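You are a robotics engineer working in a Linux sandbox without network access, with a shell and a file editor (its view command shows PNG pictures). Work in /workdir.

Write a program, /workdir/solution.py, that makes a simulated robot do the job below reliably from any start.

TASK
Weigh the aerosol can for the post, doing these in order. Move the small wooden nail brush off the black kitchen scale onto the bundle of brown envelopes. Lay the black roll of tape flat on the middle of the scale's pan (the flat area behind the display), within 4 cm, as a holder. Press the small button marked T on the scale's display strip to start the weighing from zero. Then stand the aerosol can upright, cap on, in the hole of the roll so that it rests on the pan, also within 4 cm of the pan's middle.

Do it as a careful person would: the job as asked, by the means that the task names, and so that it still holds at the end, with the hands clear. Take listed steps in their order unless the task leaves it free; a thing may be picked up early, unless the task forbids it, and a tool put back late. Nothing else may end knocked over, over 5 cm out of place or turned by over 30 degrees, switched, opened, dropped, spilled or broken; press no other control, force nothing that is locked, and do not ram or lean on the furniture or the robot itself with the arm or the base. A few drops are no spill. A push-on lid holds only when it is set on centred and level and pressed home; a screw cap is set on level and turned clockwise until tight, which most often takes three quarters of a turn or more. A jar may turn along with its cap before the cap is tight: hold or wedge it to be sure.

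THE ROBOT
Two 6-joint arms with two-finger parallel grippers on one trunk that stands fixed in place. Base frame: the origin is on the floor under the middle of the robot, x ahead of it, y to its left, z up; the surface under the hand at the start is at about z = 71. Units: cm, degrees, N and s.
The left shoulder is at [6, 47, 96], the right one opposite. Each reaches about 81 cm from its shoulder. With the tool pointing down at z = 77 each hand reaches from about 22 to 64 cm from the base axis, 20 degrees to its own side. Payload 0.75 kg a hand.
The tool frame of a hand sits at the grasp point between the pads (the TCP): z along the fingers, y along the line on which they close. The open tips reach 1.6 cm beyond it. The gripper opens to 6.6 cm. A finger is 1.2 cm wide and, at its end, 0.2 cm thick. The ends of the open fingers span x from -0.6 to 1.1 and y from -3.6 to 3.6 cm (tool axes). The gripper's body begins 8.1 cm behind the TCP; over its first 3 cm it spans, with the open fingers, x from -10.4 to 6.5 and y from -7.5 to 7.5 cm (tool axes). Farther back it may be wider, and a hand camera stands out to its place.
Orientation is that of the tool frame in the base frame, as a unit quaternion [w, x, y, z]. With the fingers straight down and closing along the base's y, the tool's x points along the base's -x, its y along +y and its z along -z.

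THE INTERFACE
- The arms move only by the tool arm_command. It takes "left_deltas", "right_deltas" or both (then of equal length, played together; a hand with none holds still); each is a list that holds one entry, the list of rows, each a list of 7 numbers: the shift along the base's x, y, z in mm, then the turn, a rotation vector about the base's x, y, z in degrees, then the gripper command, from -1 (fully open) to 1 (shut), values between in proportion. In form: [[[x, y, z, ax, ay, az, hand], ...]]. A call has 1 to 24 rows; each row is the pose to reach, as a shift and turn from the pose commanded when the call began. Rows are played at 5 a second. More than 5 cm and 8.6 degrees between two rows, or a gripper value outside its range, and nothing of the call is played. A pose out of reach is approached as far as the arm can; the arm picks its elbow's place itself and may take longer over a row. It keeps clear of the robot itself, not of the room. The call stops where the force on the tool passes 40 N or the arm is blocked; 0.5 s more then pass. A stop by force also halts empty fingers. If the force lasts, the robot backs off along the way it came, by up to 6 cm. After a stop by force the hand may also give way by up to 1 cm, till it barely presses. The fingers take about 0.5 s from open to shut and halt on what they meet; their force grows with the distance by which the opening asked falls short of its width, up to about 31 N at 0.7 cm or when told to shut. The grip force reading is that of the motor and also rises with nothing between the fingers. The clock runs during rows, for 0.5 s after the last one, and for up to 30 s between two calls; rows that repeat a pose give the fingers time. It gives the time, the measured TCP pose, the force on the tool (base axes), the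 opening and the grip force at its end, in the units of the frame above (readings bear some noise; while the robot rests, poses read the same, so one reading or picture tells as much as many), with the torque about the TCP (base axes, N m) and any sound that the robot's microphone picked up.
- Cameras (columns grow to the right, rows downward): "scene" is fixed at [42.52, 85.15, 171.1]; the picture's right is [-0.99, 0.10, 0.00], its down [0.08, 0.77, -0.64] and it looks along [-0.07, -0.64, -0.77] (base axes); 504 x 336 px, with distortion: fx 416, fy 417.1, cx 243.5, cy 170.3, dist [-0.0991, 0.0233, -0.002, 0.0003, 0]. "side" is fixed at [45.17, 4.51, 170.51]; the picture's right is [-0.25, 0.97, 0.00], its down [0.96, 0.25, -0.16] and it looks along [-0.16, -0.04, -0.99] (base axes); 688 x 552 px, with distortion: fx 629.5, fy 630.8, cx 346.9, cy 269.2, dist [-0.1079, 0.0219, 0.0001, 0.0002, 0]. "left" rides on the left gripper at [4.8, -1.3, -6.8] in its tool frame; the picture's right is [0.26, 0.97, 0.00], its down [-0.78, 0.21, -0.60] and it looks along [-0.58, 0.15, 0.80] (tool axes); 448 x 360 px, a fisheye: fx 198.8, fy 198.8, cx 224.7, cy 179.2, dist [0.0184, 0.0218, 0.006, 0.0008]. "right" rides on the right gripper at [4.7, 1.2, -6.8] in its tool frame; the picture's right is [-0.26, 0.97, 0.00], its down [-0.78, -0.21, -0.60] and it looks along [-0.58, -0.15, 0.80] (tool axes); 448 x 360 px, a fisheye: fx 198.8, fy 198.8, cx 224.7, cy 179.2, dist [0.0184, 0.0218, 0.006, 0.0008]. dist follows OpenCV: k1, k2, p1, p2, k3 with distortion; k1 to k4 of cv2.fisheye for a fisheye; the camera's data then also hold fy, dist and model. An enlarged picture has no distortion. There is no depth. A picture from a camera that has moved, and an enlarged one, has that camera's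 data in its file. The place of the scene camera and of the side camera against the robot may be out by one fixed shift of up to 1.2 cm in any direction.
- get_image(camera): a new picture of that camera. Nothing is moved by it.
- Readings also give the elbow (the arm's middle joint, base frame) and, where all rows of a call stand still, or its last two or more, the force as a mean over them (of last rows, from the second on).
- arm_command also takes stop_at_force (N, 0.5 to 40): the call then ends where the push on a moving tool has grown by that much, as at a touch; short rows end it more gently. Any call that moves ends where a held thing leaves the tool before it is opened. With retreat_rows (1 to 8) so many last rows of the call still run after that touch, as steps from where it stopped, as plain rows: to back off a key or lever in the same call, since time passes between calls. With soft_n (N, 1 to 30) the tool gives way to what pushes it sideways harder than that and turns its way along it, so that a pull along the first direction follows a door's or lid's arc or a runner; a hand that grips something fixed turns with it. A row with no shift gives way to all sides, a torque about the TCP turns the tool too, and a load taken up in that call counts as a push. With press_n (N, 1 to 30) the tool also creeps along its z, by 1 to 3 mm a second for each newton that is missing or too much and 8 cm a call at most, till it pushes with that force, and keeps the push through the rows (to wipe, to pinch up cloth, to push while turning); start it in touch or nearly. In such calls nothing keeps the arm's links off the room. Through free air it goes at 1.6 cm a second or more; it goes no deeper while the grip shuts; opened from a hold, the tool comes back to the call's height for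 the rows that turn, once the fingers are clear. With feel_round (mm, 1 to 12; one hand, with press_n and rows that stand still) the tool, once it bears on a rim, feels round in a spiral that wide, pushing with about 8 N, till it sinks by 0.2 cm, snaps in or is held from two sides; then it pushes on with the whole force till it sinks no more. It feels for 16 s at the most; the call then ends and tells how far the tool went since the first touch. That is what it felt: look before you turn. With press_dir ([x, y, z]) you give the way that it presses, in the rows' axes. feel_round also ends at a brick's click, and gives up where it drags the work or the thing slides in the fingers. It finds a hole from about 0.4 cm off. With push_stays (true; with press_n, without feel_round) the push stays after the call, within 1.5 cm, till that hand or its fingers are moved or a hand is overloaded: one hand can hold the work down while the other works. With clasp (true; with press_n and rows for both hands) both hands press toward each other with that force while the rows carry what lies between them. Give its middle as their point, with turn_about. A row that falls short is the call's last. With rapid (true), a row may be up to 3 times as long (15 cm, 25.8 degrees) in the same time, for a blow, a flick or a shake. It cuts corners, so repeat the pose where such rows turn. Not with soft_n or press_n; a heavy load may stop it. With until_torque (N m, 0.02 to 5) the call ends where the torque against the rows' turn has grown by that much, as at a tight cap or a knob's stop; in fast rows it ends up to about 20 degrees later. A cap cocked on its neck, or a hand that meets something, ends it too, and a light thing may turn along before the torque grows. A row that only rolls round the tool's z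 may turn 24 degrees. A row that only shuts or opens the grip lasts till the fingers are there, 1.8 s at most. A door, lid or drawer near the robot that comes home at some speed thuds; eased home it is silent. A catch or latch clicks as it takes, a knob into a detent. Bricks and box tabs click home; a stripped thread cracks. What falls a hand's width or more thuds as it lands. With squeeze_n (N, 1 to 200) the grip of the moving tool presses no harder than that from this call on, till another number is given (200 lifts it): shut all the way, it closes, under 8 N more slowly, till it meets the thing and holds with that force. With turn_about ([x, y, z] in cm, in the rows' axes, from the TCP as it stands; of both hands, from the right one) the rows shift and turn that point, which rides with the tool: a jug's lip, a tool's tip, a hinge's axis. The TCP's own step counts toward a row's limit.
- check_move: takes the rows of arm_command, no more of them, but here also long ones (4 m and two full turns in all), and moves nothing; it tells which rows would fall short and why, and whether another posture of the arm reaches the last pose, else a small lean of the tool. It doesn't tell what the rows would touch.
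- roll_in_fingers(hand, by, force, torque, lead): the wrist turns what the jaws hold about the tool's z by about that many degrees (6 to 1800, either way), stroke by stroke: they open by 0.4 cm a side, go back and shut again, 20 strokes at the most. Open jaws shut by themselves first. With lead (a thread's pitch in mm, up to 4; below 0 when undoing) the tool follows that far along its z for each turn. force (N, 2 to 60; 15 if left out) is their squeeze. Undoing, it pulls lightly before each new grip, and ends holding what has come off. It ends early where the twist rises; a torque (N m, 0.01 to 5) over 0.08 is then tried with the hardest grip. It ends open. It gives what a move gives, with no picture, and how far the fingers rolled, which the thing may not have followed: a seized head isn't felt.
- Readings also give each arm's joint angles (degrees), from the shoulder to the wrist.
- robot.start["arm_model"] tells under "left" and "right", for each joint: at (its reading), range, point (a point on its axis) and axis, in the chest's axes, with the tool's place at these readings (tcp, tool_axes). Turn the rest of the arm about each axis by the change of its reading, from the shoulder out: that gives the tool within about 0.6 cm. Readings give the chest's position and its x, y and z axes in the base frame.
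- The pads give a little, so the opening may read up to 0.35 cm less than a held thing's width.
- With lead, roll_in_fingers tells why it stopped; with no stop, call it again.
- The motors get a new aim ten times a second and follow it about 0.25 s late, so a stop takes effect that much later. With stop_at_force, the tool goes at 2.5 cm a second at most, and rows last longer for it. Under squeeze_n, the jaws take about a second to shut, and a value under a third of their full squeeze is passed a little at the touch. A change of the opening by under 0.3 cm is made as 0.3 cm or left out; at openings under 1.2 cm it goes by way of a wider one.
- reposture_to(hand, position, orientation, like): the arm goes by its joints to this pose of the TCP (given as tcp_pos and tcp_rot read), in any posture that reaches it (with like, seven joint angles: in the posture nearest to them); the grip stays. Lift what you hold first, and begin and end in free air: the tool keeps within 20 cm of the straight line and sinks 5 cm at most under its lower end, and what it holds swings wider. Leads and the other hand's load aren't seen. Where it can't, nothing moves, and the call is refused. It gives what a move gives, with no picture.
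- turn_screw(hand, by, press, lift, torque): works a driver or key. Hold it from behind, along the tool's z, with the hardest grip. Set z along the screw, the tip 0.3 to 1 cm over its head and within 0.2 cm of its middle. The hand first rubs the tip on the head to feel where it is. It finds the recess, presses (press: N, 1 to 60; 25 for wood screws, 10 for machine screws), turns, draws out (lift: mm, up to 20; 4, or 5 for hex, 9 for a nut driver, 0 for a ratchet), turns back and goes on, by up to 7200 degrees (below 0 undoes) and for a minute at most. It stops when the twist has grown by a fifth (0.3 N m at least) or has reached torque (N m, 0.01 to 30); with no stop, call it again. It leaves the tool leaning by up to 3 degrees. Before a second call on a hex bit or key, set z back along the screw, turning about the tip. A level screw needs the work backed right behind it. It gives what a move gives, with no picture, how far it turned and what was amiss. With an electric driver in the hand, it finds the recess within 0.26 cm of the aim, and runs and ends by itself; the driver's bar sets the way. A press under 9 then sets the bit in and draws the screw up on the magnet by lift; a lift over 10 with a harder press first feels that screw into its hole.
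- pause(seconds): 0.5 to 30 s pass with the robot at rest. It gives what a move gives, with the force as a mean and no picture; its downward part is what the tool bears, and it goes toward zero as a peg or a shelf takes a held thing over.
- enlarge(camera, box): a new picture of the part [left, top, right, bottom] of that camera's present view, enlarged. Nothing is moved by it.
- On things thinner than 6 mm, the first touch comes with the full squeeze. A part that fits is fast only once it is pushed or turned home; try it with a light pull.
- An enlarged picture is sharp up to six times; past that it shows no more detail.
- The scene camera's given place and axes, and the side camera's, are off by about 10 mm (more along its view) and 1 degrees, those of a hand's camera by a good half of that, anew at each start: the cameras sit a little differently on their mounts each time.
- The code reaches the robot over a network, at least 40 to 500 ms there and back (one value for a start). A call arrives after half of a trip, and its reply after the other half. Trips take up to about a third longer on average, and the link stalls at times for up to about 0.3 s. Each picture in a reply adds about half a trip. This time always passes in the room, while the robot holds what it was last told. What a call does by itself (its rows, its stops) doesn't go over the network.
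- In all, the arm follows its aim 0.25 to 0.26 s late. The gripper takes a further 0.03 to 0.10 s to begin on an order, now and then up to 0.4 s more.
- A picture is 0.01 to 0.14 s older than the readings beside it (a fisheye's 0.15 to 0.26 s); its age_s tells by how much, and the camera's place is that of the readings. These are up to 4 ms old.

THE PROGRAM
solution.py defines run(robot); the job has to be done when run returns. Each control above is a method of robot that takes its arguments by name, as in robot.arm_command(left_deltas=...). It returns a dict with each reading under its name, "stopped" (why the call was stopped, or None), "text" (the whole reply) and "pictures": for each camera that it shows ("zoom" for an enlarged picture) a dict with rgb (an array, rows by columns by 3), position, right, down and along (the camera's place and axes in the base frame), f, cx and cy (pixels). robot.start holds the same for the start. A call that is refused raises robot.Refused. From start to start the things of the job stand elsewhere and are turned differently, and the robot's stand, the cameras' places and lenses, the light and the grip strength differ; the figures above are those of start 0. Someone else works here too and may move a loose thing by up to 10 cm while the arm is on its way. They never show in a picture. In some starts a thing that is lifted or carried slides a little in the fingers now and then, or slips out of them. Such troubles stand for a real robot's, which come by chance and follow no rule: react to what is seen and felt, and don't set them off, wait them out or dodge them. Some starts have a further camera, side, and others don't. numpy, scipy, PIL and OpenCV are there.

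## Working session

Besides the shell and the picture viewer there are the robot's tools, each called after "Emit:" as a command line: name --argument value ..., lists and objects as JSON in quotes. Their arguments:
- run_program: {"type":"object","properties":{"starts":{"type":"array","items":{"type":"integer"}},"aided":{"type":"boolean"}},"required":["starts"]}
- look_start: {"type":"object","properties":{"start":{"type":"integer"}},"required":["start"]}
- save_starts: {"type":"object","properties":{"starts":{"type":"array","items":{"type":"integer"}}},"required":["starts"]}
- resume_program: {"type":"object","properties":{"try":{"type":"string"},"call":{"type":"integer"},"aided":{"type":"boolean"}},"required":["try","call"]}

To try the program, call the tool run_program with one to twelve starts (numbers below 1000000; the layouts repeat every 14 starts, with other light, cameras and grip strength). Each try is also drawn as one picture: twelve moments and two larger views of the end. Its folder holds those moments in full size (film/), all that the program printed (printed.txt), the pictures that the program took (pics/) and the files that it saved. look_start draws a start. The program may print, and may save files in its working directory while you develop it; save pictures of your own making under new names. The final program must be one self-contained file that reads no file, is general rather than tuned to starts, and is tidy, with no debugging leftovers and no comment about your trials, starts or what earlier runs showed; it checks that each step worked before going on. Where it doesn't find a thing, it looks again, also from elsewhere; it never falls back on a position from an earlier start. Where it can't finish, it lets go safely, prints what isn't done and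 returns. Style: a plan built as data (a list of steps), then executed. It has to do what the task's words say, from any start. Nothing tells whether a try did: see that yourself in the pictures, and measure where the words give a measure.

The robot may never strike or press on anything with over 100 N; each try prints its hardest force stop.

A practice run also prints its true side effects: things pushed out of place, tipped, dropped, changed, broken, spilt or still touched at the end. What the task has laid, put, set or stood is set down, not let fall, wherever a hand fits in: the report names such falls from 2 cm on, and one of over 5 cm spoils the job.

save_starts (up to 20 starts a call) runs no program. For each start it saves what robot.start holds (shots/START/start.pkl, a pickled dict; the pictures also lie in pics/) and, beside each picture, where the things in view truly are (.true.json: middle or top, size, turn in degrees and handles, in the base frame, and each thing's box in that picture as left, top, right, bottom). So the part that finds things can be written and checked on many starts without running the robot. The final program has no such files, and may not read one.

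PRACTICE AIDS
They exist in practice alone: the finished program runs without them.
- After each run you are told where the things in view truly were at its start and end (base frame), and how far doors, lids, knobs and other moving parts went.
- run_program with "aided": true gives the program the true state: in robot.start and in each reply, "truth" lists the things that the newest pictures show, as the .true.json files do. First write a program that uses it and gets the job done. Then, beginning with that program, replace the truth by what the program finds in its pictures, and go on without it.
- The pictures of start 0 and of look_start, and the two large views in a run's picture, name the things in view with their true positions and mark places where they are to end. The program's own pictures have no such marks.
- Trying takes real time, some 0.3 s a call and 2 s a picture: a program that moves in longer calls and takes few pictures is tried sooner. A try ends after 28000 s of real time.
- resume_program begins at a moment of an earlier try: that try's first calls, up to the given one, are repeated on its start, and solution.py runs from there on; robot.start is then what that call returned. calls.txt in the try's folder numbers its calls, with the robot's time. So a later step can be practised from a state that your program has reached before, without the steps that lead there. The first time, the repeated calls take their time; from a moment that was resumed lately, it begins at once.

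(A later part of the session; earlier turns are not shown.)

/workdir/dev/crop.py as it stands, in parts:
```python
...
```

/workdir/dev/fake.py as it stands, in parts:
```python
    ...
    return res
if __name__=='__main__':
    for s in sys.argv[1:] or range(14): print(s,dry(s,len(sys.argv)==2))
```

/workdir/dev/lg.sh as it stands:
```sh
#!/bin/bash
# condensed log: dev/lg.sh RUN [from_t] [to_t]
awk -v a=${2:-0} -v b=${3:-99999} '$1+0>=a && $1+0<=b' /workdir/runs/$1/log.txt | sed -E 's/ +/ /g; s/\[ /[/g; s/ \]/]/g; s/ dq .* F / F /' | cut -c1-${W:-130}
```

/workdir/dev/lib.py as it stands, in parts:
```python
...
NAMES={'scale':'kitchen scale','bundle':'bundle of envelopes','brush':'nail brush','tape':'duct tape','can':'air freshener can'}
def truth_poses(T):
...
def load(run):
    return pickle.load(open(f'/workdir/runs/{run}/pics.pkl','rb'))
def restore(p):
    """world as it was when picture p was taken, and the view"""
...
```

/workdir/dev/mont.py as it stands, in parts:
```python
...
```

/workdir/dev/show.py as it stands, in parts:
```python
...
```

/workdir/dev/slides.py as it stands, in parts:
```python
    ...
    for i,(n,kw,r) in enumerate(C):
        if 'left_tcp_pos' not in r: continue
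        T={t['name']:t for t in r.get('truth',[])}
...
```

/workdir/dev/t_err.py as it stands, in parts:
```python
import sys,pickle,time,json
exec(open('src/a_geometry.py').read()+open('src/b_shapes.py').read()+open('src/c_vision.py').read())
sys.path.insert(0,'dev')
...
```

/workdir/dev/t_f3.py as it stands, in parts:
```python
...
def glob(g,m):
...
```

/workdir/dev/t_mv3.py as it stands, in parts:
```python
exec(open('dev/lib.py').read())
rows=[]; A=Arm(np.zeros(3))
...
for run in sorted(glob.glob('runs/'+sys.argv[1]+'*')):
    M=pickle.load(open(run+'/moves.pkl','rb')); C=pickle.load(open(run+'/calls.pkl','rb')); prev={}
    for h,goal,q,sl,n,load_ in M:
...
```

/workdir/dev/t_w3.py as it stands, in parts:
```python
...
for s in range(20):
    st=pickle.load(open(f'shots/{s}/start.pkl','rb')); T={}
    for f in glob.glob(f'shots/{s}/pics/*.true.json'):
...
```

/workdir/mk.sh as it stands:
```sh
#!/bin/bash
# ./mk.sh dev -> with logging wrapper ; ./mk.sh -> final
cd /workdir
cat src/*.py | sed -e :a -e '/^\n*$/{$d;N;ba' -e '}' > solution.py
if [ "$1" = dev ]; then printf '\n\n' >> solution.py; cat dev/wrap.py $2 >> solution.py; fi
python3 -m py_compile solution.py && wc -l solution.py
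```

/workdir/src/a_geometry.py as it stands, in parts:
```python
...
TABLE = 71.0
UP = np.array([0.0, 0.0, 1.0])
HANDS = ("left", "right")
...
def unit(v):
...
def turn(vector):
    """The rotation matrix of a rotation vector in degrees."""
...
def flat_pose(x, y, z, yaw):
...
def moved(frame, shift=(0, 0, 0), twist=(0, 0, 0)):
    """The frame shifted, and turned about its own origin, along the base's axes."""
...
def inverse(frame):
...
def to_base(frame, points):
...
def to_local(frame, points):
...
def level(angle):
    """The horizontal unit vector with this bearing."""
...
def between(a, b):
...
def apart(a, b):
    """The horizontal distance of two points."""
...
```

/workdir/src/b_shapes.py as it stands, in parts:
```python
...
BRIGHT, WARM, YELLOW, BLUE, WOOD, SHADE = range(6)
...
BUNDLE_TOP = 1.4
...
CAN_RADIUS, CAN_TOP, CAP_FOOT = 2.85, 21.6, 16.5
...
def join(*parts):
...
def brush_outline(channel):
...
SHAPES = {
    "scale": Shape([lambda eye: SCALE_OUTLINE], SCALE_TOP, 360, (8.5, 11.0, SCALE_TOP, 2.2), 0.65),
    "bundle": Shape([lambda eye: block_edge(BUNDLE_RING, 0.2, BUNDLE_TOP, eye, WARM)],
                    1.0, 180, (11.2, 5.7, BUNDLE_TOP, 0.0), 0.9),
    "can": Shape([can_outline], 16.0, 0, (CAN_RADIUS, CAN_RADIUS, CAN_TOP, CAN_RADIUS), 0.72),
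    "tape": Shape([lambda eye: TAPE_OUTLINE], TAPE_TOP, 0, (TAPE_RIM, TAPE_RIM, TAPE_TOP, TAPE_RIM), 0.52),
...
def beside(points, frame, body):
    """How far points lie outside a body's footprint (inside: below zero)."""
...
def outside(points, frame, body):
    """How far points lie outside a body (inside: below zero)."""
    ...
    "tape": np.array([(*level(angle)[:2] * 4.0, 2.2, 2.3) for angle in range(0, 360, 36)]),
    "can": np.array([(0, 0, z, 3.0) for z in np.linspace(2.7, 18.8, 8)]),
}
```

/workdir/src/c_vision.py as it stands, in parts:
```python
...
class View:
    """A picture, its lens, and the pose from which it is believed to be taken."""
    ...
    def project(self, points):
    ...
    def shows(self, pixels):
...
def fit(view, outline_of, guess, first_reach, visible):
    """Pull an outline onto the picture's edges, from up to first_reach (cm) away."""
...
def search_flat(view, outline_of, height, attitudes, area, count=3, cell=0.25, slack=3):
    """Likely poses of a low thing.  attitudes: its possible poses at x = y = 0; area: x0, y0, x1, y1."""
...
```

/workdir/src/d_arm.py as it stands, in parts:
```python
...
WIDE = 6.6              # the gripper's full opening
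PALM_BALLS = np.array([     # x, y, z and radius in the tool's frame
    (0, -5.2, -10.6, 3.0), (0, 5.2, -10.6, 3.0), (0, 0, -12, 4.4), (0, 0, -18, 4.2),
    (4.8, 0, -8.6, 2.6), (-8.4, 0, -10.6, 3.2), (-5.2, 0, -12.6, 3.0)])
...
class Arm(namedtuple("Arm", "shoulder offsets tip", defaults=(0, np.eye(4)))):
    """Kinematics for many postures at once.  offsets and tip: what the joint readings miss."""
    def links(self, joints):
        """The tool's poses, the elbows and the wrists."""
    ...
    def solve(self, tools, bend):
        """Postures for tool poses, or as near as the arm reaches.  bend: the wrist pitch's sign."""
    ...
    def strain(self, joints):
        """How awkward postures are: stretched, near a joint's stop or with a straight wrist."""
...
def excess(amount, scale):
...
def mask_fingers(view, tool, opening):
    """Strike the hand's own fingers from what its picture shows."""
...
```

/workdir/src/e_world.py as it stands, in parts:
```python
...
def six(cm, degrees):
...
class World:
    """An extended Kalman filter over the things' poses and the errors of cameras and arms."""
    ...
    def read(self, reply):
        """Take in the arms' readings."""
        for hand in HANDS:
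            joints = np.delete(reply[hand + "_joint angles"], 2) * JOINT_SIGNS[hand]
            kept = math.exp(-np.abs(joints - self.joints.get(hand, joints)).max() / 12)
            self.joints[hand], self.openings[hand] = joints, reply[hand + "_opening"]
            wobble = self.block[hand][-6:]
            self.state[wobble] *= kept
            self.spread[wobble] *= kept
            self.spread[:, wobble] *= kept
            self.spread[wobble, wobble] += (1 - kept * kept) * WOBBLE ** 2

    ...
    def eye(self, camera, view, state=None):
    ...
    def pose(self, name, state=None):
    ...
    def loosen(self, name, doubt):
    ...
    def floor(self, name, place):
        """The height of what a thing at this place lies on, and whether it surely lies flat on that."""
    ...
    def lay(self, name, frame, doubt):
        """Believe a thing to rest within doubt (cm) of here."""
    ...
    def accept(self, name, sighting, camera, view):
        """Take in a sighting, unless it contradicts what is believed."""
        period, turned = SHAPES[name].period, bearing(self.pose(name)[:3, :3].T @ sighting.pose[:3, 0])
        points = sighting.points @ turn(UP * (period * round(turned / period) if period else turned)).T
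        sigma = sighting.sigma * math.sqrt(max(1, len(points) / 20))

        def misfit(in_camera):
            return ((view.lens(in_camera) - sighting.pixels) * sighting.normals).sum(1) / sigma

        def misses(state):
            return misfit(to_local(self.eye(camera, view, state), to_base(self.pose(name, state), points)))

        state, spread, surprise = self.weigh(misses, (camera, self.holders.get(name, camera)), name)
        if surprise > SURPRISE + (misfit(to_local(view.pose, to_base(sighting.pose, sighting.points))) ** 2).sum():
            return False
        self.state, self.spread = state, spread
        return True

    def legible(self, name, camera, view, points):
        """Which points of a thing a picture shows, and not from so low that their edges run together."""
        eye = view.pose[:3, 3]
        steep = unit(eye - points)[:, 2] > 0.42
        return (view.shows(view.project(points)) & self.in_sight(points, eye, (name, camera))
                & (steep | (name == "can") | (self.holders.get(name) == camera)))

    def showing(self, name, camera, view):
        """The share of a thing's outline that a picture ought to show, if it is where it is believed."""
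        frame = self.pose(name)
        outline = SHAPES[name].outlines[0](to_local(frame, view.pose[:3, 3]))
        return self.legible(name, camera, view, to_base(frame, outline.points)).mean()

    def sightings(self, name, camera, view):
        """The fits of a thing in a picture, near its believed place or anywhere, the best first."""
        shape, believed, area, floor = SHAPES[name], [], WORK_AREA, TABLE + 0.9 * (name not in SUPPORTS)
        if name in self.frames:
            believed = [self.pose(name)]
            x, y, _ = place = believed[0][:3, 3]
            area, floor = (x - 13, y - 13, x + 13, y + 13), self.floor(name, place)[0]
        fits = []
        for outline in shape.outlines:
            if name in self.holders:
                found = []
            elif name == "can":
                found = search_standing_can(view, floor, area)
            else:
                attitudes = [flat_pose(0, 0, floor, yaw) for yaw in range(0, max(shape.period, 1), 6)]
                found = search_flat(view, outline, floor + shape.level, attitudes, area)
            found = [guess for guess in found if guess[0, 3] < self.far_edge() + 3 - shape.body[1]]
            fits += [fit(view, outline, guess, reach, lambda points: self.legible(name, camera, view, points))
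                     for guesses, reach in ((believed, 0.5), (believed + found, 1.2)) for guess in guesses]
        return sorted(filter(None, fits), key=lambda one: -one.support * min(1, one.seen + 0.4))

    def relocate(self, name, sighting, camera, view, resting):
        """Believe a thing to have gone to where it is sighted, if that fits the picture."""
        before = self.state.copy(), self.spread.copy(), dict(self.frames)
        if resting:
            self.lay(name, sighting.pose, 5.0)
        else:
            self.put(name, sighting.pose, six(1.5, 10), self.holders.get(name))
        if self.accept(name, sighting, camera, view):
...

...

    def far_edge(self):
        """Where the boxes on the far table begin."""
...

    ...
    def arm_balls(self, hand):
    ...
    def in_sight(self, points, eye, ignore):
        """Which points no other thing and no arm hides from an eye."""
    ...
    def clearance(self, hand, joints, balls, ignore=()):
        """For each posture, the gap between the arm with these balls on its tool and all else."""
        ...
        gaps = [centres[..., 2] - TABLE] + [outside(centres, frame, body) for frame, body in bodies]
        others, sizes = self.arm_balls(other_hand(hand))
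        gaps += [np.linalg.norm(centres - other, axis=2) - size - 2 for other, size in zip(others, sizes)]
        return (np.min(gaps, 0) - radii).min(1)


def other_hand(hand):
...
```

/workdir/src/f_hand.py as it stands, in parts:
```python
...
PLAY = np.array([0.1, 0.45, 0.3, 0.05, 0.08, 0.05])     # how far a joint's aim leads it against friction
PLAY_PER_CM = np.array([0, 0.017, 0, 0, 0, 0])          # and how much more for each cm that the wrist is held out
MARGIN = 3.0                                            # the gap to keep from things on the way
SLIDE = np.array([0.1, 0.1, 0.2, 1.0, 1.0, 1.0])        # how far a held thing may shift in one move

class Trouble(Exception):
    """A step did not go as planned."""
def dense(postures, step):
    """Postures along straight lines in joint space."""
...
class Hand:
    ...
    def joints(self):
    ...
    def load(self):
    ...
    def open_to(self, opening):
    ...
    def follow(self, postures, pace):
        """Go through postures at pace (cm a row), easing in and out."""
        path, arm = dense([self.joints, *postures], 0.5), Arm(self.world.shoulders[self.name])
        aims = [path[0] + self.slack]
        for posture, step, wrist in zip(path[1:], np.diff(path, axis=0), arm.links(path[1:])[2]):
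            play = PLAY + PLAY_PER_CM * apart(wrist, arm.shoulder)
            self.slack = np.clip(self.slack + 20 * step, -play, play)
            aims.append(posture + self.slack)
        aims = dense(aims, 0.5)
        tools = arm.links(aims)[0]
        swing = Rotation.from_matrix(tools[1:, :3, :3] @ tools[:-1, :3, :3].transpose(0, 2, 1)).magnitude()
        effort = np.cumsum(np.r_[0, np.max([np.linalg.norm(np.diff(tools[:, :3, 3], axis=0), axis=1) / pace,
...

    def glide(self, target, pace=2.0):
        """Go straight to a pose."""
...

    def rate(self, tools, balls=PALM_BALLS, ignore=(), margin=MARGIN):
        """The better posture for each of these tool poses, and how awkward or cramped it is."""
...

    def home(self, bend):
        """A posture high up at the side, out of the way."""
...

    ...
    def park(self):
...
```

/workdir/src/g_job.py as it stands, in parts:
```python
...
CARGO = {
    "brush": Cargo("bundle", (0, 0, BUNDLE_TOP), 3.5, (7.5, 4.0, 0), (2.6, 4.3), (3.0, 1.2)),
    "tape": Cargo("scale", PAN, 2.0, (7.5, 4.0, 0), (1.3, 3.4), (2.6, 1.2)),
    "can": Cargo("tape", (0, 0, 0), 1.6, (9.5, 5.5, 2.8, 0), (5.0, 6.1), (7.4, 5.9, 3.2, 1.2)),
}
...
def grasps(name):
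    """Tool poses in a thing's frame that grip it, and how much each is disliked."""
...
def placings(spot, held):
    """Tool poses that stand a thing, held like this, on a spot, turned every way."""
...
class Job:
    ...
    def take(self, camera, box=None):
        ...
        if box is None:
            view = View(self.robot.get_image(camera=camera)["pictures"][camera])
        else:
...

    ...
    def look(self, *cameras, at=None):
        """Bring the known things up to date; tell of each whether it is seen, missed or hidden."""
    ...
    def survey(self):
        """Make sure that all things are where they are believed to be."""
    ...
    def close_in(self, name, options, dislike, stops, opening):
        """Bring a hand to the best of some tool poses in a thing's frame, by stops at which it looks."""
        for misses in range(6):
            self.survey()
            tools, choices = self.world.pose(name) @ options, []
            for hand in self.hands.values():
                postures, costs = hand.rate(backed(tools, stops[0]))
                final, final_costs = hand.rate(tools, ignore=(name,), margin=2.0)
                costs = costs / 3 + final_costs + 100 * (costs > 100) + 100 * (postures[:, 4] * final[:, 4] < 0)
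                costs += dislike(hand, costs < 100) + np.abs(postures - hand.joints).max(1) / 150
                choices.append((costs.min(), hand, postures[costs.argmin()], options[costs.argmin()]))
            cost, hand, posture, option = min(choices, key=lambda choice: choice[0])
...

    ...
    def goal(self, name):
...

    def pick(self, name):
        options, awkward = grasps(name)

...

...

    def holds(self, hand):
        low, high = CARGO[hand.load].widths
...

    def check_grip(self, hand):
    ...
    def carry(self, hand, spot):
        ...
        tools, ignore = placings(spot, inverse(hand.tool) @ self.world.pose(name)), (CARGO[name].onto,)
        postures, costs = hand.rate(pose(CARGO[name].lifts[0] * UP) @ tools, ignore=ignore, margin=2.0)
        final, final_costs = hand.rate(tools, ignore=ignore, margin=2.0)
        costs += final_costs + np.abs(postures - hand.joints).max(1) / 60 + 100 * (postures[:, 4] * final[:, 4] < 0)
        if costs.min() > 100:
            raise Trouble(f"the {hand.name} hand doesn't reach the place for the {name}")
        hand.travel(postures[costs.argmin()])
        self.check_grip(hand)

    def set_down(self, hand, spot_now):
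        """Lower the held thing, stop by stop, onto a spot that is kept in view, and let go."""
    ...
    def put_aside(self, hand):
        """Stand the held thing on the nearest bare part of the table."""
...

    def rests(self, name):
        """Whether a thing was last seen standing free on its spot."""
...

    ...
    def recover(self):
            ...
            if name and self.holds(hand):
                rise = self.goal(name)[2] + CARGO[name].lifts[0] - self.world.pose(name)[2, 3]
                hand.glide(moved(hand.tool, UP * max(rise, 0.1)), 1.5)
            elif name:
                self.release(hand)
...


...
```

```bash
cd /workdir && cat > dev/ed.py <<'EOF'
def sub(f,a,b):
    s=open(f).read(); assert s.count(a)==1,(f,a,s.count(a)); open(f,'w').write(s.replace(a,b))
def span(f,a,b,new):
    s=open(f).read(); assert s.count(a)==1,(f,a,s.count(a)); i=s.index(a); j=s.index(b,i+1); open(f,'w').write(s[:i]+new+s[j:])
S='src/b_shapes.py'; V='src/c_vision.py'; A='src/d_arm.py'; W='src/e_world.py'; H='src/f_hand.py'; J='src/g_job.py'
EOF
python3 - <<'EOF'
exec(open('dev/ed.py').read())
# --- motion
sub(H,'''MARGIN = 3.0 ''','''SAG_PER_CM = np.array([0, 0.02, 0.04, 0, 0, 0])         # how far the joints give way for each such cm
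MARGIN = 3.0 ''')
span(H,"        path, arm = dense([self.joints","        tools = arm.links(aims)[0]",'''        path, arm = dense([self.joints, *postures], 0.5), Arm(self.world.shoulders[self.name])
        aims = []
        for posture, step, wrist in zip(path, np.diff(path, axis=0, prepend=path[:1]), arm.links(path)[2]):
            reach = apart(wrist, arm.shoulder)
            play = PLAY + PLAY_PER_CM * reach
            self.slack = np.clip(self.slack + 20 * step, -play, play)
            aims.append(posture + self.slack - SAG_PER_CM * (reach - 50))
        aims = dense(aims, 0.5)
''')
span(H,"    def rate(self","    def home(",'''    def rate(self, tools, balls=PALM_BALLS, ignore=(), margin=MARGIN, bends=0):
        """The better posture for each of these tool poses, and how awkward or cramped it is.

        bends: the signs of the wrist pitch that the postures had better keep.
        """
        arm = self.world.arm(self.name)
        postures = np.array([arm.solve(tools, bend) for bend in (1, -1)])
        costs = np.array([arm.strain(joints) + FLIP * (joints[:, 4] * bends < 0) for joints in postures])
        postures, costs = postures[costs.argmin(0), np.arange(costs.shape[1])], costs.min(0)
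        fair = costs < 100
        if fair.any():
            gaps = self.world.clearance(self.name, postures[fair], balls, (self.load, *ignore))
            costs[fair] += excess(margin - gaps, margin / 2.5) + 100 * (gaps < 0)
        return postures, costs

''')
sub(H,'''SLIDE = np''','''FLIP = 30.0                                             # how awkward it is to bend a laden wrist the other way
SLIDE = np''')
# --- world
sub(W,'''    def sightings(self, name''','''    def slid(self, name):
        """Poses that a held thing may have taken by sliding down or swinging in the fingers."""
        frame, tool = self.pose(name), self.tool(self.holders[name])
        if name == "can":
            return [moved(frame, -UP * drop) for drop in np.arange(1.5, 10, 1.5)]
        return [tool @ pose(axes=turn((0, swing, 0))) @ inverse(tool) @ frame for swing in (-36, -24, -12, 12, 24, 36)]

    def sightings(self, name''')
sub(W,"                found = []\n","                found = self.slid(name)\n")
sub(W,"            found = [guess for guess in found if guess[0, 3] < self.far_edge() + 3 - shape.body[1]]\n","            found = [guess for guess in found if guess[0, 3] < self.far_edge() + 3 - shape.body[1]]\n")
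sub(W,"        sigma = sighting.sigma * math.sqrt(max(1, len(points) / 20))\n",
"        sigma = sighting.sigma * math.sqrt(max(1, len(points) / 20)) * max(1, SHAPES[name].plain / sighting.support)\n")
span(W,"    def relocate(self","    def far_edge(",'''    def relocate(self, name, sighting, camera, view):
        """Believe a thing to have gone to where it is sighted, if that fits the picture."""
        before = self.state.copy(), self.spread.copy(), dict(self.frames)
        if name in self.holders:
            self.put(name, sighting.pose, six(1.5, 10), self.holders[name])
        else:
            self.lay(name, sighting.pose, 5.0)
        if self.accept(name, sighting, camera, view):
            return True
        self.state, self.spread, self.frames = before
        return False

    def observe(self, name, camera, view):
        """Look for a thing in a picture: True if it is seen, False if it is missed, None if it is hidden."""
        view.pose, plain, known = self.eye(camera, view), SHAPES[name].plain, name in self.frames
        showing = self.showing(name, camera, view) if known else 1.0
        sightings = self.sightings(name, camera, view) if showing > 0.15 else []
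        faint = [one for one in sightings if known and one.support > 0.45 * plain and one.seen > 0.15]
        clear = [one for one in sightings if one.seen > 0.3
                 and one.support / plain > 0.6 + 0.8 * max(0, 0.75 - min(one.seen, showing + 0.15))][:1]
        least = min(0.75 * plain, clear[0].support - 0.25 * plain) if clear else 0
        if (any(self.accept(name, one, camera, view) for one in faint if one.support > least)
                or any(self.relocate(name, one, camera, view) for one in clear)
                or any(self.accept(name, one, camera, view) for one in faint if one.support <= least)):
            return True
        if not clear or name in self.holders:
            return False if showing > 0.6 else None
        if not known or apart(clear[0].pose[:3, 3], self.pose(name)[:3, 3]) > 2:
            self.lay(name, clear[0].pose, 2.0)      # its edges don't fit a level pose, so only its place counts
        return True

''')
# --- job
sub(J,"(2.6, 4.3), (3.0, 1.2)","(2.6, 4.3), (3.4, 1.2)")
sub(J,"(1.3, 3.4), (2.6, 1.2)","(1.3, 3.4), (3.4, 1.2)")
sub(J,"(7.4, 5.9, 3.2, 1.2)","(7.8, 5.9, 3.2, 1.2)")
sub(J,"costs += dislike(hand, costs < 100) +","costs += dislike(hand, costs < 100, final[:, 4]) +")
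span(J,"    def pick(self","    def holds(",'''    def rise(self, name):
        """The way straight up from where a thing is to the height at which it is carried."""
        return UP * max(0, self.goal(name)[2] + CARGO[name].lifts[0] - self.world.pose(name)[2, 3])

    def pick(self, name):
        options, awkward = grasps(name)

        def dislike(hand, feasible, bends):
            """How awkward each grip is in itself, when lifted, and at its best at the thing's goal."""
            costs, grips, bends = awkward + 100, options[feasible], bends[feasible]
            if len(grips):
                lifted = hand.rate(moved(self.world.pose(name), self.rise(name)) @ grips, ignore=(name,), bends=bends)
                tools = np.concatenate([placings(self.goal(name), inverse(grip)) for grip in grips])
                onward = hand.rate(tools, ignore=(name, CARGO[name].onto), margin=2.0,
                                   bends=np.repeat(bends, len(tools) // len(grips)))
                costs[feasible] += lifted[1] / 2 + onward[1].reshape(len(grips), -1).min(1) - 100
            return costs

        hand, _ = self.close_in(name, options, dislike, CARGO[name].stops, WIDE)
        self.world.put(name, self.world.pose(name), six(0.4, 4), hand.name)
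        hand.open_to(0)
        self.check_grip(hand)
        hand.glide(moved(hand.tool, self.rise(name)), 1.0)
        self.check_grip(hand)
        return hand

''')
span(J,"        postures, costs = hand.rate(pose(CARGO[name].lifts[0] * UP)","        costs += final_costs",'''        postures, costs = hand.rate(pose(CARGO[name].lifts[0] * UP) @ tools, PALM_BALLS, ignore, 2.0, hand.joints[4])
        final, final_costs = hand.rate(tools, PALM_BALLS, ignore, 2.0, hand.joints[4])
''')
span(J,"        self.survey()\n        self.set_down(hand, lambda: self.goal(name))","    def rests(",'''        self.survey()
        self.look(hand.name)
        if to_local(self.world.pose(name), hand.tool[:3, 3])[2] > CAP_FOOT - 1.2:
            self.put_aside(hand)
            raise Trouble(f"the {name} slid too far down in the fingers")
        self.set_down(hand, lambda: self.goal(name))

''')
sub(J,'''                rise = self.goal(name)[2] + CARGO[name].lifts[0] - self.world.pose(name)[2, 3]
                hand.glide(moved(hand.tool, UP * max(rise, 0.1)), 1.5)
''','''                self.look(*self.fixed, hand.name)
                hand.glide(moved(hand.tool, self.rise(name)), 1.0)
''')
EOF
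cat > dev/replay.py <<'EOF'
# open-loop replay of the logged pictures through the present World; prints anomalies
exec(open('dev/lib.py').read())
from multiprocessing import Pool
VERB=os.environ.get('V')
def one(run):
    P=pickle.load(open(run+'/pics.pkl','rb')); C=pickle.load(open(run+'/calls.pkl','rb')); st=pickle.load(open(run+'/start.pkl','rb'))
    w=World(st); done=0; out=[]; errs=[]; puts=[]; grip={h:-1 for h in HANDS}; stats=[]
    _put=w.put
    def put(n,*a,**k): puts.append(n); _put(n,*a,**k)
    w.put=put
    for i,p in enumerate(P):
        lw=pickle.loads(p['world'])
        for n,kw,r in C[done:p['call']]:
            if 'left_tcp_pos' not in r or n in ('get_image','enlarge'): continue
            for h in HANDS:
                if h+'_deltas' not in kw: continue
                g=kw[h+'_deltas'][0][-1][6]; held=[k for k,v in w.holders.items() if v==h]
                if g>.9 and grip[h]<.9 and r[h+'_opening']>.5 and len(w.frames)==5:
                    k=min(('brush','tape','can'),key=lambda k:outside(w.tool(h)[:3,3],w.pose(k),SHAPES[k].body)); w.put(k,w.pose(k),six(.4,4),h)
                elif held and g<.9: w.lay(held[0],w.pose(held[0]),1.0)
                elif held: w.loosen(held[0],SLIDE)
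                grip[h]=g
            w.read(r)
        done=p['call']; cam=p['cam']
        if p['box'] and cam in HANDS: continue
        w.mounts=lw['mounts']; v=View(p['pic']); v.pose=w.eye(cam,v)
        if cam in HANDS: mask_fingers(v,w.tool(cam),w.openings[cam])
        T=C[p['call']-1][2].get('truth',[]); T={t['name']:t for t in T}
        for n in SHAPES:
            if n not in w.frames and cam in HANDS: continue
            known=n in w.frames; before=w.pose(n)[:3,3] if known else None; puts.clear(); r=w.observe(n,cam,v); t=T.get(NAMES[n])
            if n not in w.frames or t is None: continue
            e=to_base(w.pose(n),(0,0,{'can':19.5}.get(n,SHAPES[n].body[2])/2))-t['centre']
            if r: errs.append(e)
            off=np.median(errs[-25:],0) if errs else 0*e; e=e-off*(1,1,0); tilt=between(w.pose(n)[:3,2],UP)
            stats.append((n,cam in HANDS,n in w.holders,r,np.linalg.norm(e)))
            tag=('H' if n in w.holders else '')+n
            if VERB and n in VERB: print(i,cam,tag,r,puts,e,'tilt %.0f/%s'%(tilt,t['tilt']))
            if r is False: out.append(f'{i}{cam[:2]}:{tag} miss')
            elif known and puts and np.linalg.norm(w.pose(n)[:3,3]-before)>.8: out.append(f'{i}{cam[:2]}:{tag} jump{np.linalg.norm(w.pose(n)[:3,3]-before):.1f}/e{np.linalg.norm(e):.1f}')
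            elif r and i>9 and (np.linalg.norm(e)>1.0 or abs(tilt-t['tilt'])>8): out.append(f"{i}{cam[:2]}:{tag} e{np.linalg.norm(e):.1f} t{tilt:.0f}/{t['tilt']}")
    return run,out,stats
if __name__=='__main__':
    runs=sorted(sum((glob.glob('runs/'+a) for a in sys.argv[1:]),[])); ST=[]
    for run,out,stats in Pool(2).imap(one,runs):
        ST+=stats
        if out: print(run[5:],len(out),'; '.join(out)[:int(os.environ.get('W',260))])
    for n in SHAPES:
        for held in (0,1):
            s=[x for x in ST if x[0]==n and x[2]==held]
            if s: print(n,'held' if held else '',len(s),'miss',sum(x[3] is False for x in s),'err',np.percentile([x[4] for x in s if x[3]],(50,95,99.5)),end=' | ')
EOF
./mk.sh dev && time python3 dev/replay.py '011*'
```

```text
1506 solution.py
011_start15 2 10sc:bundle e1.7 t0/0; 71si:brush miss
011_start16 7 56ri:Hcan miss; 57sc:Hcan jump6.1/e1.4; 57sc:tape jump6.2/e0.2; 58si:Hcan e1.1 t2/7; 59le:Hcan jump1.3/e0.4; 66ri:Hcan jump1.2/e0.2; 92si:Hcan jump1.9/e2.3
011_start17 2 28ri:can miss; 30ri:Htape jump1.2/e0.4
011_start18 2 40le:brush miss; 54le:bundle jump1.0/e0.1
011_start19 4 14le:can miss; 15le:can miss; 16le:can miss; 17le:can miss
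011_start20 1 33sc:tape jump7.8/e0.1
011_start21 2 47sc:brush miss; 54sc:Hcan jump1.2/e0.4
011_start22 13 10sc:bundle e1.0 t0/0; 10sc:can e1.3 t0/0; 18sc:tape miss; 24sc:brush miss; 26sc:tape miss; 26sc:brush miss; 27si:tape jump8.6/e0.2; 37sc:Htape miss; 59ri:Hcan e1.0 t1/0; 60sc:Hcan jump1.1/e0.2; 64si:brush miss; 71le:brush miss; 74si:brush miss
011_start23 5 25sc:brush miss; 35ri:scale e1.2 t0/0; 36sc:scale jump1.2/e0.2; 54sc:brush miss; 57sc:Hcan jump1.7/e1.2
011_start24 5 10sc:bundle e1.1 t0/0; 23sc:brush jump7.2/e7.2; 24si:brush miss; 25sc:brush e7.1 t6/0; 26si:brush jump7.1/e0.2
011_start25 2 10sc:bundle e1.3 t0/0; 30le:brush miss
011_start26 53 8le:bundle jump0.9/e0.8; 10sc:bundle e1.0 t0/0; 14le:can miss; 26si:brush miss; 32si:brush miss; 37si:brush miss; 54sc:brush miss; 56sc:brush miss; 57si:brush miss; 63sc:brush miss; 64si:brush miss; 65sc:brush miss; 66si:brush miss; 72sc:brush miss; 73si:brush
scale  930 miss 0 err [0.09 0.24 0.56] | bundle  1037 miss 0 err [0.09 0.5  1.32] | can  839 miss 6 err [0.12 0.47 1.28] | can held 198 miss 1 err [0.22 0.73 1.41] | tape  972 miss 2 err [0.07 0.45 1.27] | tape held 64 miss 1 err [0.22 0.55 0.62] | brush  931 miss 61 err [0.23 0.53 1.69] | brush held 106 miss 1 err [0.23 0.47 0.68] | 
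real	4m29.181s
user	8m7.388s
sys	0m1.871s
```

```bash
cd /workdir && python3 dev/crop.py brush 011_start24:23 011_start26:26 011_start26:56 011_start22:24 011_start22:64 011_start23:25 011_start21:47 011_start15:71 011_start25:30 && python3 dev/show.py 011_start24 23 -c 1 -s 1.5 && cp /tmp/m.png /tmp/m2.png && python3 dev/crop.py brush 011_start24:23 011_start26:26 011_start26:56 011_start22:24 011_start22:64 011_start23:25 011_start21:47 011_start15:71 011_start25:30
```

```text
(no output)
```

View /tmp/m.png

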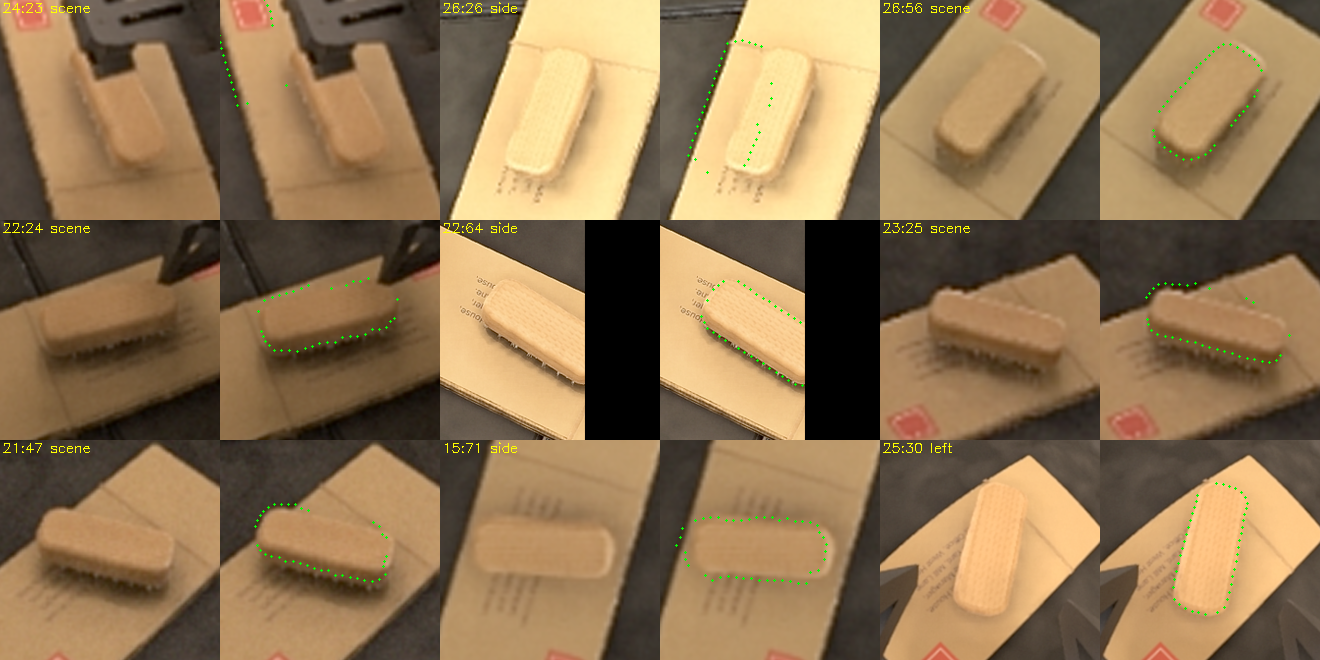

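```bash
cd /workdir && python3 - <<'EOF'
exec(open('dev/ed.py').read())
span(W,"    def legible(self","    def showing(",'''    def legible(self, name, camera, view, points):
        """Which points of a thing a picture shows, and not where they run together with other edges."""
        eye = view.pose[:3, 3]
        rays = unit(eye - points)
        plain = (rays[:, 2] > 0.42) | (name == "can") | (self.holders.get(name) == camera)
        if name == "brush" and "bundle" in self.frames:
            behind = points - rays * ((points[:, 2] - TABLE - 1) / np.maximum(rays[:, 2], 0.1))[:, None]
            plain &= np.abs(beside(behind, self.pose("bundle"), SHAPES["bundle"].body)) > 0.7
        return plain & view.shows(view.project(points)) & self.in_sight(points, eye, (name, camera))

''')
EOF
cat > dev/t_br.py <<'EOF'
exec(open('dev/lib.py').read())
from multiprocessing import Pool
def one(run):
    P=pickle.load(open(run+'/pics.pkl','rb')); R=[]; rng=np.random.default_rng(0)
    for i,p in enumerate(P[:75]):
        if p['box'] and p['cam'] in HANDS or i<20 or rng.random()<.5: continue
        w,v=restore(p); T=p['truth']
        if 'brush' in w.holders or len(w.frames)<5 or T[NAMES['brush']]['foot_top_z'][0]>72.6: continue
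        TP=truth_poses(T); f=w.pose('bundle')@(lambda a:a)(np.eye(4))
        d=w.pose('bundle')[:3,3]-TP['bundle'][:3,3]; true=moved(TP['brush'],d); cam=p['cam']
        w.lay('brush',true,1)
        if w.showing('brush',cam,v)<.5: continue
        vis=lambda pts:w.legible('brush',cam,v,pts); row=[cam in HANDS]
        for ch in (WARM,WOOD,SHADE):
            s=fit(v,brush_outline(ch),true,.5,vis); row+=[s.support/.85,apart(s.pose[:3,3],true[:3,3])] if s else [0,0]
        for ch in (WARM,WOOD,SHADE):
            best=0
            for g in search_flat(v,brush_outline(ch),75,[flat_pose(0,0,72.4,y) for y in range(0,180,6)],(true[0,3]-13,true[1,3]-13,true[0,3]+13,true[1,3]+13)):
                s=fit(v,brush_outline(ch),g,1.2,vis)
                if s and s.seen>.3 and apart(s.pose[:3,3],true[:3,3])>3: best=max(best,s.support/.85-0.8*max(0,.75-s.seen))
            row.append(best)
        R.append(row)
    return R
R=np.array(sum(Pool(2).map(one,sorted(glob.glob('runs/011*')+glob.glob('runs/009*'))),[]),float)
for h in (0,1):
    r=R[R[:,0]==h]; print('hand' if h else 'fixed',len(r))
    for k,n in enumerate(('WARM','WOOD','SHADE')): print(' ',n,'true',np.percentile(r[:,1+2*k],(1,5,10,25,50)),'err',np.percentile(r[:,2+2*k],(50,90,100)),'false',np.percentile(r[:,7+k],(50,90,99,100)))
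    print('  best of 2',np.percentile(r[:,[1,3]].max(1),(1,5,10,25,50)),'of 3',np.percentile(r[:,[1,3,5]].max(1),(1,5,10,25,50)))
EOF
python3 dev/t_br.py
```

```text
fixed 267
  WARM true [0.02 0.07 0.11 0.21 0.3 ] err [0.31 0.62 1.01] false [0.   0.07 0.31 0.48]
  WOOD true [0.15 0.22 0.38 0.5  0.64] err [0.26 0.59 0.98] false [0.19 0.41 0.55 0.56]
  SHADE true [0.14 0.22 0.24 0.44 0.6 ] err [0.25 0.52 0.75] false [0.3  0.55 0.75 0.83]
  best of 2 [0.16 0.23 0.38 0.52 0.67] of 3 [0.22 0.39 0.47 0.57 0.72]
hand 21
  WARM true [0.04 0.12 0.13 0.18 0.24] err [0.28 0.52 0.73] false [0.   0.07 0.11 0.11]
  WOOD true [0.08 0.13 0.34 0.46 0.6 ] err [0.29 0.66 1.03] false [0.13 0.39 0.45 0.46]
  SHADE true [0.2  0.41 0.44 0.46 0.58] err [0.13 0.66 0.76] false [0.21 0.64 0.77 0.79]
  best of 2 [0.18 0.34 0.4  0.49 0.6 ] of 3 [0.21 0.48 0.49 0.57 0.71]
```

```bash
cd /workdir && python3 - <<'EOF'
exec(open('dev/ed.py').read())
sub(W,'''        faint = [one for one in sightings if known and one.support > 0.45 * plain and one.seen > 0.15]
''','''        blends_in = known and name == "brush" and self.floor(name, self.pose(name)[:3, 3])[0] == TABLE + BUNDLE_TOP
        faint = [one for one in sightings
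                 if known and one.support / plain > (0.2 if blends_in else 0.45) and one.seen > 0.15]
''')
EOF
./mk.sh dev; python3 dev/fake.py 0 1 2 3 4 5 6 7 8 9 10 11 12 13 2>&1 | cut -c1-220 | tail -30
```

```text
1511 solution.py
0 | brush gap 4.1 sp 51 q 32 0s | tape gap 3.7 sp 56 q 24 0s | tare gap 3.9 sp 55 q 50 0s | can gap 1.9 sp 50 q 25 0s | park gap 9.3 sp 42 q 25 0s 
1 | brush gap 4.9 sp 53 q 33 0s | tape gap 1.9 sp 54 q 24 0s | tare gap 3.9 sp 54 q 44 0s | can gap 1.9 sp 47 q 25 0s | park gap 5.3 sp 39 q 25 0s 
2 | brush gap 2.8 sp 54 q 26 0s | tape gap 3.0 sp 56 q 25 0s | tare gap 5.0 sp 54 q 32 0s | can gap 2.2 sp 51 q 25 0s | park gap 8.5 sp 49 q 25 0s 
3 | brush gap 3.4 sp 55 q 37 0s | tape gap 2.1 sp 56 q 24 0s | tare gap 5.6 sp 52 q 24 0s | can gap 1.9 sp 51 q 20 1s | park gap 10.4 sp 43 q 25 0s 
4 | brush gap 4.9 sp 50 q 46 0s | tape gap 2.6 sp 55 q 24 1s | tare gap 5.0 sp 53 q 34 0s | can gap 1.9 sp 49 q 25 0s | park gap 10.1 sp 39 q 25 0s 
5 | brush gap 2.8 sp 53 q 28 0s | tape gap 3.8 sp 52 q 26 1s | tare gap 4.5 sp 52 q 41 0s | can gap 1.9 sp 48 q 25 0s | park gap 7.6 sp 48 q 25 0s 
6 | brush gap 3.4 sp 53 q 39 0s | tape gap 2.3 sp 57 q 24 0s | tare gap 5.4 sp 53 q 39 0s | can gap 1.9 sp 51 q 19 1s | park gap 10.4 sp 43 q 25 0s 
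7 | brush gap 3.4 sp 51 q 25 0s | tape gap 3.8 sp 52 q 29 1s | tare gap 3.9 sp 52 q 43 0s | can gap 1.9 sp 45 q 25 0s | park gap 8.7 sp 45 q 25 0s 
8 | brush gap 2.8 sp 52 q 24 0s | tape gap 4.0 sp 56 q 27 0s | tare gap 4.1 sp 56 q 53 0s | can gap 1.9 sp 51 q 25 0s | park gap 9.3 sp 42 q 25 0s 
9 | brush gap 2.1 sp 55 q 42 0s | tape gap 2.3 sp 54 q 24 1s | tare gap 3.9 sp 52 q 43 0s | can gap 1.9 sp 48 q 25 1s | park gap 7.1 sp 48 q 25 0s 
10 | brush gap 4.9 sp 58 q 46 0s | tape gap 2.6 sp 55 q 27 0s | tare gap 4.9 sp 53 q 34 0s | can gap 1.9 sp 49 q 19 0s | park gap 9.7 sp 39 q 25 0s 
11 | brush gap 2.1 sp 56 q 53 0s | tape gap 1.7 sp 55 q 24 0s | tare gap 3.9 sp 53 q 46 0s | can gap 1.9 sp 51 q 25 0s | park gap 10.2 sp 51 q 25 0s 
12 | brush gap 4.1 sp 51 q 28 0s | tape gap 3.4 sp 55 q 24 0s | tare gap 2.9 sp 55 q 51 0s | can gap 1.9 sp 52 q 24 0s | park gap 6.0 sp 36 q 25 0s 
13 | brush gap 3.4 sp 52 q 31 0s | tape gap 2.3 sp 57 q 24 0s | tare gap 5.4 sp 53 q 38 0s | can gap 1.9 sp 51 q 20 0s | park gap 10.3 sp 43 q 25 0s 
```

```bash
cd /workdir && python3 - <<'EOF'
exec(open('dev/ed.py').read())
sub(S,'''    "can": np.array([(0, 0, z, 3.0) for z in np.linspace(2.7, 18.8, 8)]),
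''','''    "can": np.array([(0, 0, z, 3.0) for z in np.linspace(3.0, 18.8, 7)]
                    + [(*level(angle)[:2] * 2.0, 0.9, 1.1) for angle in range(0, 360, 60)]),
''')
EOF
./mk.sh dev
```

```text
1512 solution.py
```

Emit:
run_program --starts '[16]' --aided true

```text
start 16: the program ran to its end; ended at 201 s after 147 calls; force stops 0; side effects: none; picture: runs/012_start16/film.png
truly, at the start (base frame, cm): nail brush middle [43.5, -3.1, 74.5], turned 95.0 degrees; bundle of envelopes middle [53.3, 22.5, 71.7], turned -109.0 degrees; duct tape middle [41.4, -29.4, 73.4], turned 97.0 degrees; kitchen scale pan top [48.8, 0.0, 72.8], turned -90.0 degrees; kitchen scale tare button middle [38.4, -5.5, 72.9], slid to -0.0 (shut 0.0, open 0.2); air freshener can middle [69.4, -17.2, 80.7], turned 128.0 degrees; lid middle [69.4, -17.2, 90.0], turned 128.0 degrees; kitchen scale middle [47.0, 0.0, 71.9], turned -90.0 degrees; front short carton flap middle [82.5, -27.1, 85.5], turned to -0.0 degrees (shut 0.0, open 160.0)
truly, at the end (base frame, cm): nail brush middle [53.4, 22.5, 74.1], turned 130.0 degrees; bundle of envelopes middle [53.3, 22.5, 71.7], turned -109.0 degrees; duct tape middle [48.9, -0.2, 75.2], turned 72.0 degrees; kitchen scale pan top [48.8, 0.0, 72.8], turned -90.0 degrees; kitchen scale tare button middle [38.4, -5.5, 72.9], slid to -0.0 (shut 0.0, open 0.2); air freshener can middle [59.6, -20.6, 80.7], turned 127.0 degrees
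truly, parts that move: kitchen scale tare button slides from 0 (shut) to 2 (open) mm: -0 at the start, -0 to 0.9 on the way, -0 at the end; front short carton flap turns from 0 (shut) to 160 (open) degrees: -0 at the start, -0 to -0 on the way, -0 at the end; shoe box lid turns from 0 (shut) to 165 (open) degrees: -0 at the start, -0 to -0 on the way, -0 at the end; left long carton flap turns from 0 (shut) to 160 (open) degrees: 0 at the start, 0 to 0 on the way, 0 at the end; right long carton flap turns from 0 (shut) to 160 (open) degrees: 0 at the start, 0 to 0 on the way, 0 at the end
Trouble: the can slid too far down in the fingers
Trouble: no hand reaches the can
Trouble: no hand reaches the can
Trouble: no hand reaches the can
Trouble: no hand reaches the can
Trouble: no hand reaches the can
Not done: stand the can in the roll
t 200.3 cpu 30 calls 147 pics 82 troubles 6
```

```bash
cd /workdir && W=140 dev/lg.sh 012_start16 132 196 | grep -v 'bundle\|brush\| tape \|scale' | head -64; python3 dev/slides.py 012
```

```text
 132.9 #98 right at [69.82 -16.45 82.33] miss [0.03 0.13 -0.11] F [-18.7, -9.9, 8.2] op 6.57
 132.9 p52 right can True 0.74/0.87 [69.82 -16.57 70.93] err [0.38 0.62 -0.02] tilt 0/0
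 132.9 put can [69.82 -16.57 70.93] right
 134.5 #100 right grip 0 5.52 32.4
 138.5 #101 right at [70.18 -16.33 90.81] miss [0.3 0.11 -1.18] F [19.5, 9.4, -14.2] op 5.39
 138.5 == survey
 138.5 put can [69.47 -16.88 74.9] right
 138.5 p53 scene can True 1.01/0.83 [69.34 -16.9 74.76] err [0.18 0.54 -0.39] tilt 1/1
 138.5 p54 side can True 1.13/0.77 [69.6 -16.88 75.02] err [0.34 0.6 -0.13] tilt 1/1
 138.5 p55 right can True 0.76/0.68 [69.65 -16.85 75.06] err [0.35 0.62 -0.09] tilt 1/1
 138.5 == put_aside right
 138.5 == set_down right
 143.1 #105 right at [60.59 -19.88 94.8] miss [0.04 -0.09 0.25] F [18.6, 8.0, -10.9] op 5.39
 143.1 == view_from left
 148.0 #106 left at [52.46 -4.07 89.44] miss [0.29 0.06 -1.27] F [-7.1, 6.7, 3.8] op 6.6
 148.0 p56 right can True 0.74/0.69 [60.08 -20.06 79.28] err [0.42 0.6 -0.07] tilt 0/1
 148.0 p57 scene can True 0.93/0.76 [60. -20.07 79.15] err [0.47 0.59 -0.2] tilt 1/1
 148.0 p58 side can True 0.89/0.76 [59.93 -20.15 79.09] err [0.38 0.53 -0.26] tilt 1/1
 148.0 p59 left can True 0.81/0.72 [59.94 -20.13 79.15] err [0.39 0.56 -0.2] tilt 1/1
 151.9 #111 right at [60.21 -19.93 92.83] miss [-0.27 -0.07 0.17] F [0.3, 1.3, 4.3] op 5.39
 153.6 #112 right at [60.44 -19.95 92.53] miss [-0.04 -0.09 -0.11] F [-11.9, -6.3, 3.9] op 5.39
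 153.6 p60 right can True 0.75/0.69 [60.05 -20.01 76.85] err [0.37 0.64 -0.1] tilt 1/0
 153.6 p61 left can True 0.75/0.68 [60.05 -20.06 76.84] err [0.42 0.57 -0.11] tilt 0/0
 156.2 #115 right at [60.35 -19.84 89.86] miss [-0.09 -0.03 -0.03] F [-11.6, -8.2, 5.4] op 5.39
 156.2 p62 right can True 0.74/0.69 [59.99 -20.05 74.19] err [0.4 0.49 -0.17] tilt 1/0
 156.2 p63 left can True 0.76/0.72 [60.01 -20.06 74.16] err [0.47 0.47 -0.19] tilt 0/0
 158.8 #118 right at [60.42 -19.89 88.] miss [-0.02 -0.04 0.1] F [-13.0, -5.6, 2.8] op 5.39
 158.8 p64 right can True 0.72/0.69 [60.05 -19.95 72.32] err [0.47 0.5 -0.03] tilt 1/0
 158.8 p65 left can True 0.78/0.72 [59.96 -19.89 72.28] err [0.43 0.54 -0.07] tilt 0/0
 161.7 #121 right at [60.45 -19.91 86.63] miss [-0.03 -0.06 0.23] F [-12.2, -5.5, 6.8] op 5.39
 161.7 == release right
 161.7 put can [60.08 -20.03 71.] 
 163.7 #122 right grip 6.6 6.6 0.1
 166.7 #123 right at [51.9 -23.41 88.91] miss [0.09 0.05 0.55] F [11.9, 6.5, -9.9] op 6.6
 166.7 p66 right can True 0.76/0.86 [60.14 -20.07 70.99] err [0.52 0.53 0.04] tilt 0/0
 166.7 p67 scene can True 0.97/1.00 [60.09 -19.96 70.98] err [0.49 0.63 0.03] tilt 0/0
 166.7 p68 side can True 0.83/1.00 [60.05 -20. 70.97] err [0.44 0.59 0.02] tilt 0/0
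 166.7 p69 left can True 0.75/1.00 [60.06 -20.01 70.95] err [0.45 0.59 0.] tilt 0/0
 166.7 TROUBLE the can slid too far down in the fingers
 166.7 == recover
 170.6 ==== move can
 170.6 == pick can
 170.6 == close_in can
 170.6 == survey
 170.6 p70 scene can True 1.17/1.00 [60.04 -20.02 70.95] err [0.43 0.58 0.] tilt 0/0
 170.6 p71 side can True 1.09/1.00 [60.05 -20.04 70.96] err [0.44 0.56 0.01] tilt 0/0
 170.6 TROUBLE no hand reaches the can
 170.6 == recover
 174.7 ==== move can
 174.7 == pick can
 174.7 == close_in can
 174.7 == survey
 174.7 p72 scene can True 1.16/1.00 [60.03 -20.04 70.96] err [0.43 0.56 0.01] tilt 0/0
 174.7 p73 side can True 1.09/1.00 [60.04 -20.05 70.96] err [0.43 0.55 0.01] tilt 0/0
 174.7 TROUBLE no hand reaches the can
 174.7 == recover
 178.7 ==== move can
 178.7 == pick can
 178.7 == close_in can
 178.7 == survey
 178.7 p74 scene can True 1.17/1.00 [60.03 -20.05 70.96] err [0.42 0.55 0.01] tilt 0/0
 178.7 p75 side can True 1.09/1.00 [60.03 -20.06 70.96] err [0.42 0.55 0.01] tilt 0/0
 178.7 TROUBLE no hand reaches the can
 178.7 == recover
012_start16 brush#36 t+8 [-0.2 -0.4  0.4] tilt 0->1; tape#60 t+9 [-0.6  0.8  0.2] tilt 0->2; can#101 t+4 [-0.4 -0.2 -4.3] tilt 0->1
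```

```bash
cd /workdir && python3 - <<'EOF'
exec(open('dev/ed.py').read())
sub(W,'''        others, sizes = self.arm_balls(other_hand(hand))
        gaps += [np.linalg.norm(centres - other, axis=2) - size - 2 for other, size in zip(others, sizes)]
''','''        if other_hand(hand) not in ignore:
            gaps += [np.linalg.norm(centres - centre, axis=2) - size - 2
                     for centre, size in zip(*self.arm_balls(other_hand(hand)))]
''')
sub(H,'''        bends: the signs of the wrist pitch that the postures had better keep.
''','''        bends: the signs of the wrist pitch that the postures had better keep.
        The other arm counts only if it holds something, as it can be parked otherwise.
''')
sub(H,'''        if fair.any():
            gaps = self.world.clearance(self.name, postures[fair], balls, (self.load, *ignore))
''','''        if fair.any():
            idle = set(HANDS) - set(self.world.holders.values())
            gaps = self.world.clearance(self.name, postures[fair], balls, (self.load, *idle, *ignore))
''')
sub(J,'''            raise Trouble(f"the {hand.name} hand doesn't reach the place for the {name}")
''','''            raise Trouble(f"the {hand.name} hand doesn't reach the place for the {name}")
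        self.hands[other_hand(hand.name)].park()
''')
EOF
./mk.sh dev; python3 dev/fake.py 2 5 2>&1 | cut -c1-220 | tail -30
```

```text
1516 solution.py
2 | brush gap 2.8 sp 54 q 26 0s | tape gap 3.0 sp 56 q 25 0s | tare gap 5.0 sp 54 q 32 0s | can gap 2.2 sp 51 q 25 0s | park gap 8.5 sp 49 q 25 0s 
5 | brush gap 2.8 sp 53 q 28 0s | tape gap 3.8 sp 52 q 26 0s | tare gap 4.5 sp 52 q 41 0s | can gap 1.9 sp 48 q 25 0s | park gap 7.6 sp 48 q 25 0s 
```

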